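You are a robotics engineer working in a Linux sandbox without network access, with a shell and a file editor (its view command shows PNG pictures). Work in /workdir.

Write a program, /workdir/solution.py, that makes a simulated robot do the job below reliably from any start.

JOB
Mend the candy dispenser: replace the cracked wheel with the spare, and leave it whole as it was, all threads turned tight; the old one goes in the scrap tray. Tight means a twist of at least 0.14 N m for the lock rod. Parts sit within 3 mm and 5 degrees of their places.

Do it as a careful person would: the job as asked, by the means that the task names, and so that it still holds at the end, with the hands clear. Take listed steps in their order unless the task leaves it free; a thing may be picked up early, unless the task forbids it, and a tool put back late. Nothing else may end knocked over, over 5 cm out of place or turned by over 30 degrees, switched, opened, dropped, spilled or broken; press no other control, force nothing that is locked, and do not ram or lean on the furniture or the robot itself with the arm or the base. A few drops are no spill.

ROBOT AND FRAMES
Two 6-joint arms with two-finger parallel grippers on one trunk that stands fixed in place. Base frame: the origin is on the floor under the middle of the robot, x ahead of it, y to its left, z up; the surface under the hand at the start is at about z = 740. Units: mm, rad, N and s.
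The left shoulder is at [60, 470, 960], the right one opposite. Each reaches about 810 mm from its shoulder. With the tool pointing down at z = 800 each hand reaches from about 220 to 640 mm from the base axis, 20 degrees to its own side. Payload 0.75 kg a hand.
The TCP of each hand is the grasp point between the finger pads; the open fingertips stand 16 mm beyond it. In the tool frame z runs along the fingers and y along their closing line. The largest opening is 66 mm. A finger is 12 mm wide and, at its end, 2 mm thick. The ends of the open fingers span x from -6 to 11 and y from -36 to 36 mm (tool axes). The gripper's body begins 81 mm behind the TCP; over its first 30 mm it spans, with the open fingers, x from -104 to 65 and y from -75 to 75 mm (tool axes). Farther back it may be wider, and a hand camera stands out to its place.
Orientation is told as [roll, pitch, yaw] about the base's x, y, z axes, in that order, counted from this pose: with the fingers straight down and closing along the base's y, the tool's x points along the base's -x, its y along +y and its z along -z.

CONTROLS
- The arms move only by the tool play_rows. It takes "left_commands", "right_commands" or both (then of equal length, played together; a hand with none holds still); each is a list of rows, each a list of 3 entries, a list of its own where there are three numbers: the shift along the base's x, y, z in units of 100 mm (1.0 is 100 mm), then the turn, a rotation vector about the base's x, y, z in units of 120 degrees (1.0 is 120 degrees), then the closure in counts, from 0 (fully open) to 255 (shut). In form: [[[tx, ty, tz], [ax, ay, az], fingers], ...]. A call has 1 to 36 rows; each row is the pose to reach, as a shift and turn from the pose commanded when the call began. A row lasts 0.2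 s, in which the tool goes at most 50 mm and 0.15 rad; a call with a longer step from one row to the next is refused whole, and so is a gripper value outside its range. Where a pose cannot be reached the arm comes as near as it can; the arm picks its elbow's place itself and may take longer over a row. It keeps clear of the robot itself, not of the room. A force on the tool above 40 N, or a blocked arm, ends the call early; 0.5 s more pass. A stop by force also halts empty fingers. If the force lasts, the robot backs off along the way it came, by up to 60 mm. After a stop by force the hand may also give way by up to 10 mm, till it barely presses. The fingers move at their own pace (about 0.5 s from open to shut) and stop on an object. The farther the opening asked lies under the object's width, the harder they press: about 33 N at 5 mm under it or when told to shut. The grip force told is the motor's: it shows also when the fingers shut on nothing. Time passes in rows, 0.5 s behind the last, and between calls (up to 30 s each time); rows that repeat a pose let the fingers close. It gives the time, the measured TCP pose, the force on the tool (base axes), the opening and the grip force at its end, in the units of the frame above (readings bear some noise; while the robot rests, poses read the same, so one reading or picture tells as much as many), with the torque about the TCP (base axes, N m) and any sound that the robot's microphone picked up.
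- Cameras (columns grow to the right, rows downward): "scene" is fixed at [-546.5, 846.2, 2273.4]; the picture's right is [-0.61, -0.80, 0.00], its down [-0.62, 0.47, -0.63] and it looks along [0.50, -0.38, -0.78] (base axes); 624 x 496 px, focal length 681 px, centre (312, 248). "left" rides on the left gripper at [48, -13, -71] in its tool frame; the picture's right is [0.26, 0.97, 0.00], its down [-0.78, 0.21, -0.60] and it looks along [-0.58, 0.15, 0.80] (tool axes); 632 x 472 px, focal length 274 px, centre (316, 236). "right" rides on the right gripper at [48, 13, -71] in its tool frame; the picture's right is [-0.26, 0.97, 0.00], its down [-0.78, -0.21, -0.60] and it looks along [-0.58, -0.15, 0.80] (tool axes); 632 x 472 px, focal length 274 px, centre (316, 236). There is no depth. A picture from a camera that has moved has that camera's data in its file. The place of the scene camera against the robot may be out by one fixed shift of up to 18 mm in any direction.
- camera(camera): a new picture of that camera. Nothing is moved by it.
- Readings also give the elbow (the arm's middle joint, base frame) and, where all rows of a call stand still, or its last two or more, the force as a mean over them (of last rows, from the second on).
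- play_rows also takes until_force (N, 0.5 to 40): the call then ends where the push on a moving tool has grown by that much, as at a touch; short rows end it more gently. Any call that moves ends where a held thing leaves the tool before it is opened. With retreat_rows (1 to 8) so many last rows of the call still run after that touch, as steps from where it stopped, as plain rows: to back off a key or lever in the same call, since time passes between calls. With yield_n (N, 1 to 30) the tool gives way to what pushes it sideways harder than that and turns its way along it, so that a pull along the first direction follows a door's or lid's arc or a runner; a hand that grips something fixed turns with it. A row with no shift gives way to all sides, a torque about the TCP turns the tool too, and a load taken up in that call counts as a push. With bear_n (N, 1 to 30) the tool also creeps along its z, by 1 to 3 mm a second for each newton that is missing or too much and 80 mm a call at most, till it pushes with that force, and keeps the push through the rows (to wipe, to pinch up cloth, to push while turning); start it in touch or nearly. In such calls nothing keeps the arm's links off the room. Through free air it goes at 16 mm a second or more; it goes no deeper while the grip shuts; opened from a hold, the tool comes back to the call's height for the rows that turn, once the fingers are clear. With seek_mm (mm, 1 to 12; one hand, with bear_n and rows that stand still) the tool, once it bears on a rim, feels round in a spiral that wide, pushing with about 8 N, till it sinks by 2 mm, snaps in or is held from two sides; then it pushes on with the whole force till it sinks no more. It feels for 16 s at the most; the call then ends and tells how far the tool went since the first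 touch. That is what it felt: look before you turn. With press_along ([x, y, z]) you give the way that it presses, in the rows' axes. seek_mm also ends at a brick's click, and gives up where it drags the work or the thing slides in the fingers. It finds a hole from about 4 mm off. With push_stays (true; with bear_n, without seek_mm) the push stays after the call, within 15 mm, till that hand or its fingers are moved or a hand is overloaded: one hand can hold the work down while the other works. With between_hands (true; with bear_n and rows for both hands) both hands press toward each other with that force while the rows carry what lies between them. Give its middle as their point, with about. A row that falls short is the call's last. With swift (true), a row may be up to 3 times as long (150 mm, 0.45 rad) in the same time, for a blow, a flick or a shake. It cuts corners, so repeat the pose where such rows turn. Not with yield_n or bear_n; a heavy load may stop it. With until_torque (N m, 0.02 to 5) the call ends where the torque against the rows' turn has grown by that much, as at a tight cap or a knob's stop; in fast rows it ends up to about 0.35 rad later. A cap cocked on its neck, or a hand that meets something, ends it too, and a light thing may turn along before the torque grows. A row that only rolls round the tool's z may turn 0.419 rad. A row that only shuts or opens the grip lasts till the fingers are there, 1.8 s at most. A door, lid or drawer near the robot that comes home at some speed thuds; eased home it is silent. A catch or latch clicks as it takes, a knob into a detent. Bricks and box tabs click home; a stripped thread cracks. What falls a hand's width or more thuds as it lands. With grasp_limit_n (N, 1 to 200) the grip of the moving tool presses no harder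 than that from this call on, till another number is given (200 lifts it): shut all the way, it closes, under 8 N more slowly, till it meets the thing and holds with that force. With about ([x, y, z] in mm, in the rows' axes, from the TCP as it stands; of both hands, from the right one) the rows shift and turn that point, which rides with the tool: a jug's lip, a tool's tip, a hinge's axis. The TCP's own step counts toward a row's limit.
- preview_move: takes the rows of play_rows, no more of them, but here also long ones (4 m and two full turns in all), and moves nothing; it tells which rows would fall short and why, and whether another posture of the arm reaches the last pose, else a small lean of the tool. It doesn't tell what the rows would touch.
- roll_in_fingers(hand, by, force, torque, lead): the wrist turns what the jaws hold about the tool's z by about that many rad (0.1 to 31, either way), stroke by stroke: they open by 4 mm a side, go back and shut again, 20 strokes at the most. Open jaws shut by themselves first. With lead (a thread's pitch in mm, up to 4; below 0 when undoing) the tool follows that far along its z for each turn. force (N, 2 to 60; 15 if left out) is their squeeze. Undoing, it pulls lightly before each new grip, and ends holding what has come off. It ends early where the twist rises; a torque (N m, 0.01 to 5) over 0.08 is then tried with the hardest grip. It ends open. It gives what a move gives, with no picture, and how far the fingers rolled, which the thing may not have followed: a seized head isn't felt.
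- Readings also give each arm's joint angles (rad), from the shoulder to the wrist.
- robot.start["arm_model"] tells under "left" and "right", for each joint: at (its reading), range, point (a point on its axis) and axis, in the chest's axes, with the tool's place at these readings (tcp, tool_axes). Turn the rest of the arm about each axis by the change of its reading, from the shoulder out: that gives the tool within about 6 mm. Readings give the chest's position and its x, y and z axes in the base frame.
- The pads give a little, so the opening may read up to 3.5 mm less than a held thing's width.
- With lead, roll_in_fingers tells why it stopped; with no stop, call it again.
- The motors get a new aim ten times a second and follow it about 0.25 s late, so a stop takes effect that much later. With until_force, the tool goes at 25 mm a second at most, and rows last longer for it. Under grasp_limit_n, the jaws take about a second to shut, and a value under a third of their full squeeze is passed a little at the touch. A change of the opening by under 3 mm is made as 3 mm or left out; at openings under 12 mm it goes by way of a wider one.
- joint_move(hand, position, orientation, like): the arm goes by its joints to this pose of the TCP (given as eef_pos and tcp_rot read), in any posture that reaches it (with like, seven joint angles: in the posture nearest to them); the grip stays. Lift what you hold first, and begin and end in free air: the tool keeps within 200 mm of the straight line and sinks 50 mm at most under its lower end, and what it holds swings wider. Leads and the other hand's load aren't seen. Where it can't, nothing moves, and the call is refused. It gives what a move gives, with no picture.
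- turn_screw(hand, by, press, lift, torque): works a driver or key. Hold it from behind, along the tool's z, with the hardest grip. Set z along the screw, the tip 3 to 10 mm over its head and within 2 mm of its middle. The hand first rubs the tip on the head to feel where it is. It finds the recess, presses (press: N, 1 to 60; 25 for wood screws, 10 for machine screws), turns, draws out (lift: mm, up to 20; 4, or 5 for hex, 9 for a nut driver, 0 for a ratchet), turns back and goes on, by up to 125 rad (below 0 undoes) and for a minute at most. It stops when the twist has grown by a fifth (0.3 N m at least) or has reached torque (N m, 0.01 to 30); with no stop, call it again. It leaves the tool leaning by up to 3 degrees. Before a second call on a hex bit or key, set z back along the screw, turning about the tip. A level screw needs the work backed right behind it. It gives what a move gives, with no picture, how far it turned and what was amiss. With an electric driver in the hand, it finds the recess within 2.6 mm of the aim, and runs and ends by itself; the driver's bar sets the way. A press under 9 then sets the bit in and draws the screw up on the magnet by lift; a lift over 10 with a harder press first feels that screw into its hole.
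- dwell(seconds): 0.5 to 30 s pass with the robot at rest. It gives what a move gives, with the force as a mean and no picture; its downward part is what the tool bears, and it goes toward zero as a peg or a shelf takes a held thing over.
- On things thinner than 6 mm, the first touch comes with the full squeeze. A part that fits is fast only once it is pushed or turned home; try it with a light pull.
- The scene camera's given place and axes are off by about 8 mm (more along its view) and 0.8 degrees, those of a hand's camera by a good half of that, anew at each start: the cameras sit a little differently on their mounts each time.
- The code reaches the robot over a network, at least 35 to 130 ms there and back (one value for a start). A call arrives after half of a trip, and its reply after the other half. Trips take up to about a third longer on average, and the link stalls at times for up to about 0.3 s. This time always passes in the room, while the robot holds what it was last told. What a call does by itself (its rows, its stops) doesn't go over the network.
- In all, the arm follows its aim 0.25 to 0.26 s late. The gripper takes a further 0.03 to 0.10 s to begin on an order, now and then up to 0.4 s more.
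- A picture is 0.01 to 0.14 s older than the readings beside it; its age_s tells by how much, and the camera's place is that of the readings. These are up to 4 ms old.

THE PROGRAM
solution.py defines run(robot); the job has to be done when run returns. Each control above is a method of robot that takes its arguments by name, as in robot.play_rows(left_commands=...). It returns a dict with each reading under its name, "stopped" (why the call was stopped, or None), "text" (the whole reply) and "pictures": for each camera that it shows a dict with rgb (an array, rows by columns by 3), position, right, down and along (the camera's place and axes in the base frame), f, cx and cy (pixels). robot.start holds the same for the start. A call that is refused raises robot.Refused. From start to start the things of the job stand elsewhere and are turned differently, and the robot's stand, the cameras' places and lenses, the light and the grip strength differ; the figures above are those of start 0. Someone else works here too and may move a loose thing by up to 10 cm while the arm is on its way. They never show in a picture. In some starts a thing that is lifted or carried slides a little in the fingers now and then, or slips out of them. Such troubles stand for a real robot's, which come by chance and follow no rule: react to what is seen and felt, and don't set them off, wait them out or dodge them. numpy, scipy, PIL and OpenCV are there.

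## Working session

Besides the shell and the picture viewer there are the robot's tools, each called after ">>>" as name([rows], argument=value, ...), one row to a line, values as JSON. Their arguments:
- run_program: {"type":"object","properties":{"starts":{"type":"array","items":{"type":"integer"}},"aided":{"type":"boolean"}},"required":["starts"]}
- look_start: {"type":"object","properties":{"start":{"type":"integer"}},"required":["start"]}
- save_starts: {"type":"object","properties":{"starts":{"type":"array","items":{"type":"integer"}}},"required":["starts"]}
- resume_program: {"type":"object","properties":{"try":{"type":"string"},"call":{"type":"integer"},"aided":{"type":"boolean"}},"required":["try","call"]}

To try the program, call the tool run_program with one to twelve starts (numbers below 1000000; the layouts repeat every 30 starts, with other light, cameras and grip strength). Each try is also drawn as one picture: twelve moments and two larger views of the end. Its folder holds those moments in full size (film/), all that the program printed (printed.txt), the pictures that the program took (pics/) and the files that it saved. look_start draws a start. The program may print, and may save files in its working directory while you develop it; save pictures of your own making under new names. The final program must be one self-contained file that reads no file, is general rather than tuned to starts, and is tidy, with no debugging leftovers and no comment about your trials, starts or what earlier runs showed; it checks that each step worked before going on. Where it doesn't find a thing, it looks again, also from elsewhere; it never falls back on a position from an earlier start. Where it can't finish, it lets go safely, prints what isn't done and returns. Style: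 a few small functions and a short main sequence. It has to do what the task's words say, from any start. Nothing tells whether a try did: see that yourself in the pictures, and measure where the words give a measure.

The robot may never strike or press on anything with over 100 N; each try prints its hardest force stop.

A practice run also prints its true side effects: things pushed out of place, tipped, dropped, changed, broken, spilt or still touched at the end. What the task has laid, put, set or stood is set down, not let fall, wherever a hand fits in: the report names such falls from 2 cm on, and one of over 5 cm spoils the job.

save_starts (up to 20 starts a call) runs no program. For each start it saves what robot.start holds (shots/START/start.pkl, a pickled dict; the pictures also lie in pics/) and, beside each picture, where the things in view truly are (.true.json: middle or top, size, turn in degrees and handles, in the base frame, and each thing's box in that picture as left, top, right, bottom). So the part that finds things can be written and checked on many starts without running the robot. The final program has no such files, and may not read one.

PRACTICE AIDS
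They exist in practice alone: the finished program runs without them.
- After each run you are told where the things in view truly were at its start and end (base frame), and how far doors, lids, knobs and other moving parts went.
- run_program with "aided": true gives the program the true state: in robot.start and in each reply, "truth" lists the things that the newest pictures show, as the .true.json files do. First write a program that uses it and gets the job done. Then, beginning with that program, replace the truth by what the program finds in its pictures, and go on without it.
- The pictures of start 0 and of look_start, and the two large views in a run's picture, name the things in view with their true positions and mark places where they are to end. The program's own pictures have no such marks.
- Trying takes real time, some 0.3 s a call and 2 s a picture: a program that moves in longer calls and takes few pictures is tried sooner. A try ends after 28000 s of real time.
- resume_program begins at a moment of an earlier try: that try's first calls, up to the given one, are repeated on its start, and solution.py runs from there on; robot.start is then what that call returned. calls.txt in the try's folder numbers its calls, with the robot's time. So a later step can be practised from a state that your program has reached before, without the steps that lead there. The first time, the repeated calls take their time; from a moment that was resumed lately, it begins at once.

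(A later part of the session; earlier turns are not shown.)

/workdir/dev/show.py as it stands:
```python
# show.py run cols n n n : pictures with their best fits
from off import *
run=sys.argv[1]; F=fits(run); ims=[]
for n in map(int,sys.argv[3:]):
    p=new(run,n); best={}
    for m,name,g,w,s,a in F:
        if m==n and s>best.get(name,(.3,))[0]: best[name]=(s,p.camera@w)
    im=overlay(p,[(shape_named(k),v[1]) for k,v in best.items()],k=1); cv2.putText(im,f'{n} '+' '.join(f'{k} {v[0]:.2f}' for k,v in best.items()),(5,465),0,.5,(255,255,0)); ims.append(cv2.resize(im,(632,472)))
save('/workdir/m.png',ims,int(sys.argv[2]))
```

```bash
cd /workdir; cat dev/off.py; cat dev/wrap.py; cat dev/ed.py; ls runs | tail -14; ls runs/049_start53 | head -100 | tr '\n' ' '
```

```text
# offline helpers: load the real program from src and old experiment pictures
import sys,glob,pickle,types,numpy as np,cv2
from v0 import draw,save,truth
np.set_printoptions(precision=2,suppress=True,linewidth=170)
S=types.ModuleType('sol'); sys.modules['sol']=S
src=''.join(open(f).read() for f in sorted(glob.glob('/workdir/src/[a-z]_*.py')))
open('/workdir/dev/sol.py','w').write(src); exec(compile(src,'/workdir/dev/sol.py','exec'),S.__dict__)
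from sol import *
def old(f):
    d=pickle.load(open(f+'.pkl','rb')); (n,p),=d['r']['pictures'].items(); pic=Picture(p); tool,mount=pickle.load(open(f+'.T','rb')); pic.given=tool@mount; pic.tool=tool; pic.raw=p['rgb']
    for h in finger_hulls(d['last'][n+'_width']): pic.hide(moved(inv(mount),h))
    pic.truth={t['name'].split()[-1]:t for t in d['r'].get('truth',[]) if 'centre' in t}; return pic
def overlay(pic,items,k=2,crop=None):
    im=cv2.resize(np.uint8(getattr(pic,'raw',pic.rgb)),None,fx=k,fy=k,interpolation=cv2.INTER_CUBIC)
    for (sh,W),col in zip(items,[(0,255,255),(255,0,255),(255,255,0),(0,0,255)]*5):
        T=inv(pic.camera)@W; u=pic.project(moved(T,sh.in_sight(inv(T)[:3,3])['at'])); draw(im,u[pic.shows(u)],col,k)
    if crop:
        sh,W=items[0]; u=(pic.project(moved(inv(pic.camera)@W,sh.edges['at'])).mean(0)*k).astype(int); u=np.clip(u,0,[im.shape[1],im.shape[0]])+crop; im=cv2.copyMakeBorder(im,crop,crop,crop,crop,0); im=im[u[1]-crop:u[1]+crop,u[0]-crop:u[0]+crop]
    return im
def fmt(W): return f'{W[:3,3]} {np.degrees(W[:2,2]).round(1)} y{np.degrees(yaw_of(W)):.1f}'
def bundle(pics,Ws,model,th,free,spread,iters=4):
    th=dict(th); spread=np.array(spread,float); W0=list(Ws)
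    for it in range(iters):
        H=np.eye(len(free))*1e-1; g=np.zeros(len(free)); R=[]; reach=4 if it<2 else 2
        for i,p in enumerate(pics):
            sh=model(th); s,Ws[i]=fit_from(p,sh,W0[i],spread,np.zeros(6),(5,4,reach)); T=inv(p.camera)@Ws[i]; eye=inv(T)[:3,3]; e=sh.in_sight(eye)
            u=p.project(moved(T,e['at'])); t=p.project(moved(T,e['at']+.05*e['along']))-u; n=t[:,::-1]*(1,-1)/norm(t,axis=1)[:,None]
            r,w=p.edges_near(u,n,e['tint'],reach); w=w*p.shows(u)/(1+(r/(reach/3))**2); R.append(r[w>0])
            A=np.array([((p.project(moved(T@pose(x[:3],x[3:]),e['at']))-u)*n).sum(1)/1e-4 for x in 1e-4*np.eye(6)]).T
            B=np.array([((p.project(moved(T,model({**th,k:th[k]+1e-6}).in_sight(eye)['at']))-u)*n).sum(1)/1e-6 for k in free]).T
            Ai=inv((A.T*w)@A+np.diag(spread**-2)); BA=(B.T*w)@A; H+=(B.T*w)@B-BA@Ai@BA.T; g+=B.T@(w*r)
        for k,d in zip(free,np.linalg.solve(H,g)): th[k]+=d
    print({k:f'{th[k]:.2f}+-{s*.4:.2f}' for k,s in zip(free,np.sqrt(np.diag(inv(H))))},'med',np.median(np.abs(np.concatenate(R))).round(2))
    return th
def new(run,n):
    run=glob.glob(f'/workdir/runs/{run}')[0]; d=pickle.load(open(f'{run}/p{n:03d}.pk','rb')); rgb=cv2.imread(f'{run}/p{n:03d}.png')[...,::-1].copy(); C=d['camera']
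    p=Picture(dict(rgb=rgb,f=d['f'],cx=d['c'][0]+.5,cy=d['c'][1]+.5,position=C[:3,3],right=C[:3,0],down=C[:3,1],along=C[:3,2])); p.raw=rgb; p.d=d; p.tool=d['tool']
    for h in finger_hulls(d['width']): p.hide(moved(inv(d['mount']),h))
    return p
def fits(run):
    f=open(f'/workdir/runs/{run}/fits.pk','rb'); out=[]
    while True:
        try: out.append(pickle.load(f))
        except EOFError: return out
def shape_named(n): return S.__dict__[n] if n in S.__dict__ else S.__dict__[n.split('_')[0].lower()+'_shape'](S.__dict__[(n+'_WHITE').split('_')[1]])
def allfits(*pre):
    import os
    for run in sorted(os.listdir('/workdir/runs')):
        if any(run.startswith(a) for a in pre) and os.path.exists(f'/workdir/runs/{run}/fits.pk'):
            for f in fits(run): yield (run,)+f


# ==== DEBUG WRAPPER (development only) ====
import pickle as _pk, time as _tm, traceback as _tb, functools as _ft, sys as _sys
np.set_printoptions(precision=1, suppress=True, linewidth=200)
_S = dict(n=0, clock=0, depth=0, pic=-1, truth={}, quiet=0)
_L = open('log.txt', 'w')
def _say(*a): print(f"{_S['n']:3d} {_S['clock']:6.1f}", ' ' * _S['depth'], *a, file=_L, flush=True)
def _f(W): return f'{W[:3,3]}{np.degrees(W[:2,2])}y{np.degrees(yaw_of(W if W[2,2]>0 else W@DOWN)):.1f}'
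def _r(x):
    if isinstance(x, np.ndarray): return _f(x) if x.shape == (4, 4) else f'<{len(x)}>' if x.size > 8 else str(x)
    if isinstance(x, (tuple, list, set)): return '(' + ' '.join(_r(v) for v in x) + ')' if len(x) < 5 else f'<{len(x)}>'
    if isinstance(x, float): return f'{x:.2f}'
    if isinstance(x, Shape): return next((k for k, v in globals().items() if v is x), ('DISC_' if x.period > 6 else 'WHEEL_') + next(k for k in 'RED BROWN WHITE GREY BRIGHT GLASS YELLOW PLAIN'.split() if (globals()[k] == x.outline['tint'][0]).all() or k == 'PLAIN'))
    if isinstance(x, (Bench, Picture)): return ''
    return getattr(x, 'name', getattr(x, '__name__', str(x)))
class _Robot:
    def __init__(s, r): s.r = r; s.start = r.start; s.Refused = r.Refused
    def __getattr__(s, k):
        if k.startswith('__'): raise AttributeError(k)
        def call(**kw):
            rep = getattr(s.r, k)(**kw); _S['n'] += 1; _S['clock'] = rep.get('clock', _S['clock']); _S['rep'] = rep
            if rep.get('stopped'): _say('STOPPED', rep['stopped'])
            for key in rep:
                if 'sound' in key or 'hear' in key: _say('SOUND', rep[key])
            for t in rep.get('truth', []) or []:
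                if 'centre' in t:
                    v = np.r_[t['centre'], t['yaw'], t['tilt']]; o = _S['truth'].get(t['name'])
                    if o is None or np.abs(o - v).max() > .5: _say('TRUE', t['name'], v)
                    _S['truth'][t['name']] = v
            return rep
        return call
def _trace(owner, name, after=None, head=True):
    g = globals() if owner is None else None
    fn = g.get(name) if g else getattr(owner, name, None)
    if fn is None: return
    @_ft.wraps(fn)
    def w(*a, **k):
        if head: _say(name, *[_r(x) for x in a], k or ''); _S['depth'] += 1
        try: out = fn(*a, **k)
        except Trouble as e:
            if not hasattr(e, 'said'): e.said = 1; _say('TROUBLE', e)
            raise
        finally: _S['depth'] -= head
        if after: after(out, *a, **k)
        elif out is not None: _say(name, '->', _r(out))
        return out
    if g: g[name] = w
    else: setattr(owner, name, w)
def _pic(p, arm):
    _S['pic'] += 1; p.n = _S['pic']
    cv2.imwrite(f'p{p.n:03d}.png', p.raw[..., ::-1])
    _pk.dump(dict(camera=p.camera, tool=arm.tool, mount=arm.mount, width=arm.width, f=p.focal, c=p.centre, arm=arm.name, joints=arm.joints, error=arm.error, truth=dict(_S['truth'])), open(f'p{p.n:03d}.pk', 'wb'))
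    _say(f'PIC {p.n}', arm.name, _f(arm.tool), 'err', np.degrees(arm.error[1:6]), f'{arm.error[6]:.1f}')
def _fit(out, p, sh, g, *a, **k):
    _pk.dump((getattr(p, 'n', -1), _r(sh), inv(p.camera) @ g, inv(p.camera) @ out[1], out[0], a), open('fits.pk', 'ab'))
    if out[0] > .45 or a[0] < 4: _say(' fit', _r(sh), _r(out), 'd', (out[1] - g)[:3, 3], 'c%.2f' % p.contrast(inv(p.camera) @ out[1], sh.outline, sh.gap))
_trace(Picture, '__init__', lambda o, p, d, *a: setattr(p, 'raw', d['rgb']), False)
_trace(Arm, 'picture', _pic, False)
_trace(None, 'fit', _fit, False)
_trace(Arm, 'follow', lambda o, a, path, touching=False: _say('go', len(path), _f(a.tool), 'miss', (a.tool - path[-1])[:3, 3], 'F%.0f' % norm(_S['rep'][a.name + '_ft_force'])), False)
_trace(Arm, 'jaws', lambda o, a, w, **k: _say('jaws', w, a.width, _f(a.tool), 'F%.0f' % norm(_S['rep'][a.name + '_ft_force'])), False)
_trace(Arm, 'jump', lambda o, a, g: _say('jump', a.name, _f(a.tool), 'miss', (a.tool - g)[:3, 3], 'ADRIFT' * a.adrift), False)
_trace(Arm, 'relax', lambda o, a, bearing=0, rows=0: bearing and _say('bear', _f(a.tool), _S['rep'][a.name + '_ft_force']), False)
_trace(Arm, 'twist', lambda o, a, ang, *b, **k: _say(f'twist {ang:.2f} at {a.joints[5]:.3f} mz {a.torque} w {a.width}', _f(a.tool)), False)
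for _n in 'survey locate glance'.split(): _trace(Bench, _n)
for _n in 'plan pick set_down set_aside fetch scrap put_back knob_rise take_off_lid tighten_rod recover line_up enter sits_home snug turn_over stand_up'.split(): _trace(None, _n)
_run = run
def run(robot):
    t = _tm.process_time()
    try: _run(_Robot(robot))
    except Exception: _say(_tb.format_exc()); print(_tb.format_exc().splitlines()[-1])
    _say('END cpu', _tm.process_time() - t)
_survey = Bench.survey
def _limited(self, sought):
    if self.surveys >= 3: raise RuntimeError('too many surveys (dev limit)')
    return _survey(self, sought)
Bench.survey = _limited
def sub(f,a,b):
    f='/workdir/src/'+f if '/' not in f else f
    s=open(f).read(); assert s.count(a)==1,(f,a,s.count(a)); open(f,'w').write(s.replace(a,b))
def between(f,a,b,new):
    f='/workdir/src/'+f if '/' not in f else f
    s=open(f).read(); assert s.count(a)==1,(f,a,s.count(a)); i=s.index(a); j=s.index(b,i+1) if b else len(s); open(f,'w').write(s[:i]+new+s[j:])
048_start47
048_start59
049_start33
049_start34
049_start37
049_start40
049_start42
049_start45
049_start48
049_start49
049_start50
049_start51
049_start52
049_start53
calls.txt film film.png fits.pk log.txt p000.pk p000.png p001.pk p001.png p002.pk p002.png p003.pk p003.png p004.pk p004.png p005.pk p005.png p006.pk p006.png p007.pk p007.png p008.pk p008.png p009.pk p009.png p010.pk p010.png p011.pk p011.png p012.pk p012.png p013.pk p013.png p014.pk p014.png p015.pk p015.png p016.pk p016.png p017.pk p017.png p018.pk p018.png p019.pk p019.png p020.pk p020.png p021.pk p021.png p022.pk p022.png p023.pk p023.png p024.pk p024.png p025.pk p025.png p026.pk p026.png p027.pk p027.png p028.pk p028.png p029.pk p029.png p030.pk p030.png p031.pk p031.png p032.pk p032.png p033.pk p033.png p034.pk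 p034.png p035.pk p035.png p036.pk p036.png p037.pk p037.png p038.pk p038.png p039.pk p039.png p040.pk p040.png p041.pk p041.png p042.pk p042.png p043.pk p043.png p044.pk p044.png p045.pk p045.png p046.pk p046.png p047.pk 
```

```bash
cd /workdir; cp -r src dev/src_049; grep -n -i "trouble\|PIC\|look_for" runs/049_start53/log.txt | sed -n 40,110p | cut -c1-190
```

```text
380:186  372.4     PIC 33 right [ 378.2 -227.7  895. ][ 0.1 -0.3]y34.1 err [ 0.9 -0.5 -3.7 -0.9  1.2] 4.8
383:188  378.7      PIC 34 right [ 429.8 -400.4 1069. ][-0.2 -0.1]y-0.1 err [ 0.9 -0.5 -3.7 -0.9  1.2] 4.8
388:190  382.8      PIC 35 right [ 430.5 -159.5 1070.1][0.1 0. ]y-0.1 err [ 0.9 -0.5 -3.7 -0.9  1.2] 4.8
392:192  386.3      PIC 36 right [ 309.7  -17.5 1069.5][-0.1  0.2]y-0.3 err [ 0.9 -0.5 -3.7 -0.9  1.2] 4.8
395:194  390.0      PIC 37 right [ 240.7 -120.  1070.5][0.2 0.1]y0.3 err [ 0.9 -0.5 -3.7 -0.9  1.2] 4.8
399:196  393.8      PIC 38 right [ 330.5 -280.1 1069.8][-0.3 -0.1]y0.2 err [ 0.9 -0.5 -3.7 -0.9  1.2] 4.8
403:198  397.6      PIC 39 right [ 239.1 -429.9 1070.8][-0.2 -0.3]y-0.1 err [ 0.9 -0.5 -3.7 -0.9  1.2] 4.8
409:203  406.3      PIC 40 left [ 432.6  399.6 1068.3][-0.2  0.1]y-0.5 err [-0.1  0.  -4.2  1.6 -4.3] 1.9
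411:205  411.5      PIC 41 left [ 430.   160.5 1072.3][ 0.4 -0.4]y0.0 err [-0.1  0.  -4.2  1.6 -4.3] 1.9
415:207  415.1      PIC 42 left [ 307.8   19.  1072.6][ 0.3 -0.1]y-0.3 err [-0.1  0.  -4.2  1.6 -4.3] 1.9
421:209  418.9      PIC 43 left [ 240.3  119.9 1070.1][ 0.3 -0.3]y0.2 err [-0.1  0.  -4.2  1.6 -4.3] 1.9
428:211  422.9      PIC 44 left [ 330.1  280.7 1069.5][ 0.3 -0.1]y-0.0 err [-0.1  0.  -4.2  1.6 -4.3] 1.9
430:213  426.6      PIC 45 left [ 241.8  430.1 1069.8][ 0.2 -0.1]y0.1 err [-0.1  0.  -4.2  1.6 -4.3] 1.9
432:213  426.6     TROUBLE the cracked wheel is not to be seen
440:218  439.7    PIC 46 right [ 377.3 -277.8  871.3][-0.  -0.1]y31.4 err [ 0.9 -0.5 -3.7 -0.9  1.2] 4.8
449:220  441.9     PIC 47 right [ 390.6 -242.3  871.4][0.2 0.3]y34.6 err [ 1.  -0.6 -3.7 -1.   1.3] 4.9
454:222  445.3     PIC 48 right [ 381.  -226.2  898.4][0.5 0.3]y34.7 err [ 1.  -0.6 -3.7 -1.   1.3] 4.9
457:224  451.2      PIC 49 right [ 438.6 -362.  1069.4][-0.3 -0.2]y-0.3 err [ 1.  -0.6 -3.7 -1.   1.3] 4.9
459:226  455.6      PIC 50 right [ 440.4 -119.7 1069.1][0.1 0. ]y-0.2 err [ 1.  -0.6 -3.7 -1.   1.3] 4.9
464:228  459.1      PIC 51 right [ 300.9  -12.2 1070.2][-0.1  0.1]y-0.2 err [ 1.  -0.6 -3.7 -1.   1.3] 4.9
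469:230  462.8      PIC 52 right [ 250.6  -80.  1069.8][ 0.2 -0.1]y0.2 err [ 1.  -0.6 -3.7 -1.   1.3] 4.9
474:232  466.5      PIC 53 right [ 340.6 -240.4 1069.9][-0.1 -0.2]y0.1 err [ 1.  -0.6 -3.7 -1.   1.3] 4.9
478:234  470.1      PIC 54 right [ 249.  -391.2 1070.2][-0.1  0.1]y0.1 err [ 1.  -0.6 -3.7 -1.   1.3] 4.9
481:237  476.6      PIC 55 left [ 438.8  361.2 1070.8][0.1 0. ]y-0.1 err [-0.1  0.  -4.2  1.6 -4.3] 1.9
483:239  480.9      PIC 56 left [ 438.   121.7 1070. ][ 0.3 -0.1]y-0.1 err [-0.1  0.  -4.2  1.6 -4.3] 1.9
485:241  484.6      PIC 57 left [ 300.2   14.1 1069.8][-0.1  0.2]y-0.2 err [-0.1  0.  -4.2  1.6 -4.3] 1.9
489:243  488.2      PIC 58 left [ 249.8   80.1 1070.1][-0.1  0.1]y0.2 err [-0.1  0.  -4.2  1.6 -4.3] 1.9
496:245  492.1      PIC 59 left [ 338.8  239.1 1069.4][ 0.1 -0.1]y-0.0 err [-0.1  0.  -4.2  1.6 -4.3] 1.9
499:247  495.6      PIC 60 left [ 250.2  389.6 1069.8][ 0.  -0.1]y0.1 err [-0.1  0.  -4.2  1.6 -4.3] 1.9
501:247  495.6     TROUBLE the cracked wheel is not to be seen
509:252  508.9    PIC 61 right [ 379.9 -277.6  872.9][0. 0.]y31.2 err [ 1.  -0.6 -3.7 -1.   1.3] 4.9
518:254  511.9     PIC 62 right [ 389.6 -244.1  869.7][-0.  -0.2]y34.5 err [ 1.1 -0.7 -3.7 -1.1  1.4] 4.9
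523:256  515.3     PIC 63 right [ 379.6 -227.9  894.8][-0.1 -0.2]y34.2 err [ 1.1 -0.7 -3.7 -1.1  1.4] 4.9
529:    trouble = persist(bench, *step)
```

```bash
cd /workdir; sed -n 330,432p runs/049_start53/log.txt | cut -c1-170; cd dev; python3 show.py 049_start53 3 31 32 33 35 36 37
```

```text
165  336.4      fit WHEEL_BROWN (0.93 [391.9 -35.8 742.7][-0.4 -0.8]y-17.9) d [1.1 0.8 2.7] c0.88
165  336.4      fit WHEEL_BROWN (0.64 [391.9 -35.8 742.7][-0.2 -0.6]y63.0) d [1.  0.8 2.7] c0.88
165  336.4      fit WHEEL_BROWN (0.93 [391.9 -35.8 742.7][-0.4 -0.8]y-17.9) d [1.1 0.8 2.7] c0.88
166  339.3     go 7 [376.2 -55.7 870.4][ 0.2 -0. ]y52.9 miss [-0.5  0.1 -0.6] F18
167  339.3     PIC 29 right [376.2 -55.7 870.4][ 0.2 -0. ]y52.9 err [ 0.7 -0.8 -3.7 -0.6  1.1] 2.0
167  339.3      fit WHEEL_BROWN (0.90 [391.4 -36.7 741.7][-0.2 -0.2]y-18.0) d [-0.5 -0.7  1.7] c0.93
167  339.3      fit WHEEL_BROWN (0.65 [391.4 -36.6 741.5][ 0.1 -0.3]y64.8) d [-0.5 -0.7  1.5] c0.93
167  339.3      fit WHEEL_BROWN (0.90 [391.4 -36.7 741.7][-0.2 -0.2]y-18.0) d [-0.5 -0.7  1.7] c0.93
167  339.3    plan  right cracked wheel <24> 
167  339.3    plan -> ([-0.  -0.4 26.4][ 0.  16.9]y90.0 [ 400.8 -265.4  744. ][0. 0.]y-59.0)
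167  339.3    pick  right cracked wheel [-0.  -0.4 26.4][ 0.  16.9]y90.0 
168  343.3     go 12 [389.4 -46.4 798.7][ 5.4 16.4]y72.0 miss [ 1.1 -0.1  0.8] F6
169  343.3     PIC 30 right [389.4 -46.4 798.7][ 5.4 16.4]y72.0 err [ 1.  -0.9 -3.7 -0.7  1.2] 3.7
169  343.3      fit WHEEL_BROWN (0.92 [391.8 -36.7 739.4][-0.  -0.3]y-18.3) d [ 0.4  0.1 -0.6] c0.78
169  343.3      fit WHEEL_BROWN (0.69 [391.8 -36.8 739.4][ 0.1 -0.2]y63.9) d [ 0.3  0.1 -0.6] c0.77
169  343.3      fit WHEEL_BROWN (0.93 [391.8 -36.7 739.4][-0.  -0.3]y-18.2) d [ 0.4  0.1 -0.6] c0.78
170  344.8     jaws 41.3 40.9 [388.5 -47.7 799.1][ 5.4 16.3]y72.1 F5
171  347.4     go 7 [391.2 -40.2 765.8][ 5.4 16.3]y72.0 miss [ 0.5 -1.6 -0.3] F15
172  349.3     go 3 [390.1 -42.3 783. ][ 5.6 16.5]y72.2 miss [0.8 0.5 2.6] F18
173  351.4     go 5 [391.3 -39.3 767.1][ 5.5 16.6]y71.8 miss [ 0.6 -0.6  1. ] F11
174  352.8     jaws 0 22.0 [391.  -38.8 767.2][ 5.5 16.7]y71.8 F2
174  352.8   fetch -> [ 400.8 -265.4  744. ][0. 0.]y-59.0
174  352.8   set_down  right [ 399.3 -266.5  744. ][0. 0.]y-59.0 
175  356.7    STOPPED stopped in row 14 (right hand): the held thing left the tool; the commanded pose is now the measured one
175  356.7    TRUE cracked wheel [ 409. -131.  764. -155.   20.]
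175  356.7    TRUE scrap tray [ 391. -260.  753.  -58.    0.]
175  356.7    TROUBLE stopped in row 14 (right hand): the held thing left the tool; the commanded pose is now the measured one
175  356.7  recover  stopped in row 14 (right hand): the held thing left the tool; the commanded pose is now the measured one 
176  358.3   jaws 41.3 41.5 [ 408.8 -229.8  832.5][13.6 10.2]y37.6 F3
177  360.4   go 5 [ 401.3 -236.4  861.1][13.3  9.5]y37.3 miss [ 0.  -0.9 -2. ] F14
177  360.4  scrap  cracked wheel 
177  360.4   locate  right scrap tray 
178  363.2    go 6 [ 377.  -279.4  869.5][-0.4 -0.2]y31.2 miss [-0.7  0.1 -3.5] F12
179  364.0    jump right [ 377.1 -280.2  869.6][-0.4 -0.4]y30.7 miss [-0.6 -0.7 -3.4] 
180  365.4    jaws 66.0 65.7 [ 377.4 -280.4  869.6][-0.4 -0.5]y30.6 F2
181  366.1    jump right [ 377.3 -280.3  869.6][-0.3 -0.4]y30.5 miss [-0.3 -0.8 -3.4] 
182  366.1    PIC 31 right [ 377.3 -280.3  869.6][-0.3 -0.4]y30.5 err [ 0.9 -0.5 -3.7 -0.8  1.1] 4.6
182  366.1     fit TRAY (1.00 [ 399.  -267.4  739.5][0.7 0.5]y120.9) d [-5.3 -0.9 -0.5] c1.00
182  366.1     fit TRAY (0.63 [ 403.3 -255.6  746.1][0.3 0.1]y-149.0) d [-1.  10.9  6.1] c0.63
182  366.1     fit TRAY (1.00 [ 399.  -267.4  739.5][0.7 0.5]y120.9) d [-5.3 -0.9 -0.5] c1.00
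182  366.1   fetch  right cracked wheel <24> 
182  366.1    plan  right cracked wheel <24> 
182  366.1    plan -> ([ 0.  3. 26.][0. 0.]y90.0 [ 399.9 -266.8  744. ][0. 0.]y-74.2)
182  366.1    locate  right cracked wheel 
183  368.9     go 7 [ 389.4 -243.5  870.9][-0.  -0.2]y34.4 miss [ 0.6 -0.3 -0.1] F12
184  368.9     PIC 32 right [ 389.4 -243.5  870.9][-0.  -0.2]y34.4 err [ 0.9 -0.5 -3.7 -0.9  1.2] 4.8
184  368.9      fit WHEEL_BROWN (0.55 [314.2 -94.3 742.1][-0.3 -0.1]y-3.7) d [-0.2  4.7  2.1] c-0.24
184  368.9      fit WHEEL_BROWN (0.87 [314.1 -94.3 742.1][-0.2 -0.2]y38.7) d [-0.2  4.7  2.1] c-0.24
184  368.9      fit WHEEL_BROWN (0.78 [314.  -94.2 742. ][ 0.1 -0.1]y-80.4) d [-0.3  4.7  2. ] c-0.23
185  372.4     go 7 [ 378.2 -227.7  895. ][ 0.1 -0.3]y34.1 miss [ 0.1 -0.8 -0.8] F11
186  372.4     PIC 33 right [ 378.2 -227.7  895. ][ 0.1 -0.3]y34.1 err [ 0.9 -0.5 -3.7 -0.9  1.2] 4.8
186  372.4     survey  (cracked wheel) 
187  378.7      go 20 [ 429.8 -400.4 1069. ][-0.2 -0.1]y-0.1 miss [-0.2 -0.4 -1. ] F16
188  378.7      PIC 34 right [ 429.8 -400.4 1069. ][-0.2 -0.1]y-0.1 err [ 0.9 -0.5 -3.7 -0.9  1.2] 4.8
188  378.7       fit WHEEL_BROWN (0.46 [ 425.7 -144.9  739.9][ 0.3 -1.3]y-47.6) d [-4.3  0.1 -0.1] c0.64
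188  378.7       fit WHEEL_BROWN (0.48 [ 423.1 -143.2  740.2][-0.8  0.1]y0.8) d [-6.9  1.8  0.2] c0.57
188  378.7       fit WHEEL_BROWN (0.51 [ 425.6 -144.9  739.8][-0.  -1.4]y-47.0) d [-4.4  0.1 -0.2] c0.64
189  382.8      go 11 [ 430.5 -159.5 1070.1][0.1 0. ]y-0.1 miss [0.5 0.5 0.1] F22
190  382.8      PIC 35 right [ 430.5 -159.5 1070.1][0.1 0. ]y-0.1 err [ 0.9 -0.5 -3.7 -0.9  1.2] 4.8
190  382.8       fit WHEEL_BROWN (0.61 [ 421.  -142.7  744.3][0.6 0.3]y-33.4) d [-4.   2.3  4.3] c0.64
190  382.8       fit WHEEL_BROWN (0.58 [ 420.8 -142.5  741.8][0.1 2.5]y-33.9) d [-4.2  2.5  1.8] c0.62
191  386.3      go 8 [ 309.7  -17.5 1069.5][-0.1  0.2]y-0.3 miss [ 1.  -0.5 -0.5] F26
192  386.3      PIC 36 right [ 309.7  -17.5 1069.5][-0.1  0.2]y-0.3 err [ 0.9 -0.5 -3.7 -0.9  1.2] 4.8
192  386.3       fit WHEEL_BROWN (0.46 [640.3 152.6 742.5][-0.5 -0.2]y-46.7) d [0.3 2.6 2.5] c0.52
193  390.0      go 8 [ 240.7 -120.  1070.5][0.2 0.1]y0.3 miss [ 0.7 -0.   0.5] F15
194  390.0      PIC 37 right [ 240.7 -120.  1070.5][0.2 0.1]y0.3 err [ 0.9 -0.5 -3.7 -0.9  1.2] 4.8
194  390.0       fit WHEEL_BROWN (0.53 [ 423.9 -141.   743.4][0.4 0.7]y75.2) d [-1.1 -1.   3.4] c0.64
194  390.0       fit WHEEL_BROWN (0.53 [ 425.3 -140.2  741.1][-0.4  0.8]y-43.6) d [ 0.3 -0.2  1.1] c0.60
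195  393.8      go 10 [ 330.5 -280.1 1069.8][-0.3 -0.1]y0.2 miss [ 0.5 -0.1 -0.2] F13
196  393.8      PIC 38 right [ 330.5 -280.1 1069.8][-0.3 -0.1]y0.2 err [ 0.9 -0.5 -3.7 -0.9  1.2] 4.8
196  393.8       fit WHEEL_BROWN (0.46 [ 421.7 -139.3  738.4][-0.9  3. ]y-36.5) d [ 1.7  0.7 -1.6] c0.80
196  393.8       fit WHEEL_BROWN (0.52 [ 422.2 -138.   737. ][-0.4  2.6]y-49.9) d [ 2.2  2.  -3. ] c0.82
197  397.6      go 9 [ 239.1 -429.9 1070.8][-0.2 -0.3]y-0.1 miss [-0.9  0.1  0.8] F10
198  397.6      PIC 39 right [ 239.1 -429.9 1070.8][-0.2 -0.3]y-0.1 err [ 0.9 -0.5 -3.7 -0.9  1.2] 4.8
198  397.6       fit WHEEL_BROWN (0.45 [ 403.9 -318.2  742.4][-0.2  0.3]y-109.6) d [3.9 1.8 2.4] c0.49
199  400.5      go 6 [ 228.9 -469.  1069.7][-0.2 -0.2]y0.1 miss [-1.1  1.  -0.3] F9
200  404.1      go 10 [ 433.4  399.7 1071.4][0.  0.1]y-0.8 miss [ 3.4 -0.3  1.4] F16
201  405.5      jaws 66.0 65.7 [ 434.2  399.2 1072.9][ 0.3 -0.1]y-1.2 F11
202  406.3      jump left [ 432.6  399.6 1068.3][-0.2  0.1]y-0.5 miss [ 2.6 -0.4 -1.7] 
203  406.3      PIC 40 left [ 432.6  399.6 1068.3][-0.2  0.1]y-0.5 err [-0.1  0.  -4.2  1.6 -4.3] 1.9
204  411.5      go 14 [ 430.   160.5 1072.3][ 0.4 -0.4]y0.0 miss [0.  0.5 2.3] F19
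205  411.5      PIC 41 left [ 430.   160.5 1072.3][ 0.4 -0.4]y0.0 err [-0.1  0.  -4.2  1.6 -4.3] 1.9
205  411.5       fit WHEEL_BROWN (0.53 [670.2 117.2 737.5][0.7 1.5]y-23.5) d [-4.8  2.2 -2.5] c0.50
205  411.5       fit WHEEL_BROWN (0.52 [670.8 116.6 736.8][0.7 1.5]y8.0) d [-4.2  1.6 -3.2] c0.51
206  415.1      go 8 [ 307.8   19.  1072.6][ 0.3 -0.1]y-0.3 miss [0.1 0.2 2.6] F28
207  415.1      PIC 42 left [ 307.8   19.  1072.6][ 0.3 -0.1]y-0.3 err [-0.1  0.  -4.2  1.6 -4.3] 1.9
207  415.1       fit WHEEL_BROWN (0.47 [611.5 136.5 741.1][-0.1 -0. ]y-63.7) d [1.5 1.5 1.1] c0.66
207  415.1       fit WHEEL_BROWN (0.46 [611.7 136.2 741. ][-0.2 -0. ]y-63.0) d [1.7 1.2 1. ] c0.67
207  415.1       fit WHEEL_BROWN (0.49 [ 387.9 -147.1  742.4][1.3 2.1]y-29.5) d [ 2.9 -2.1  2.4] c0.58
207  415.1       fit WHEEL_BROWN (0.50 [ 387.9 -147.   743. ][1.  2.3]y-32.0) d [ 2.9 -2.   3. ] c0.59
208  418.9      go 8 [ 240.3  119.9 1070.1][ 0.3 -0.3]y0.2 miss [ 0.3 -0.1  0.1] F17
209  418.9      PIC 43 left [ 240.3  119.9 1070.1][ 0.3 -0.3]y0.2 err [-0.1  0.  -4.2  1.6 -4.3] 1.9
209  418.9       fit WHEEL_BROWN (0.49 [610.7 126.1 742.9][-0.4  1. ]y-77.9) d [0.7 1.1 2.9] c0.68
209  418.9       fit WHEEL_BROWN (0.50 [613.8 123.8 738.7][1.1 2.4]y-15.2) d [ 3.8 -1.2 -1.3] c0.64
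209  418.9       fit WHEEL_BROWN (0.49 [611.  126.  742.8][-0.5  0.9]y-76.4) d [1.  1.  2.8] c0.68
209  418.9       fit WHEEL_BROWN (0.53 [ 387.6 -146.2  744.7][-0.8 -1. ]y-24.9) d [ 7.6 -1.2  4.7] c0.30
209  418.9       fit WHEEL_BROWN (0.50 [ 386.1 -145.6  746.5][-0.2  1.4]y-49.4) d [ 6.1 -0.6  6.5] c0.38
210  422.9      go 10 [ 330.1  280.7 1069.5][ 0.3 -0.1]y-0.0 miss [ 0.1  0.7 -0.5] F6
211  422.9      PIC 44 left [ 330.1  280.7 1069.5][ 0.3 -0.1]y-0.0 err [-0.1  0.  -4.2  1.6 -4.3] 1.9
212  426.6      go 9 [ 241.8  430.1 1069.8][ 0.2 -0.1]y0.1 miss [ 1.8  0.1 -0.2] F11
213  426.6      PIC 45 left [ 241.8  430.1 1069.8][ 0.2 -0.1]y0.1 err [-0.1  0.  -4.2  1.6 -4.3] 1.9
213  426.6     survey -> ()
213  426.6     TROUBLE the cracked wheel is not to be seen
```

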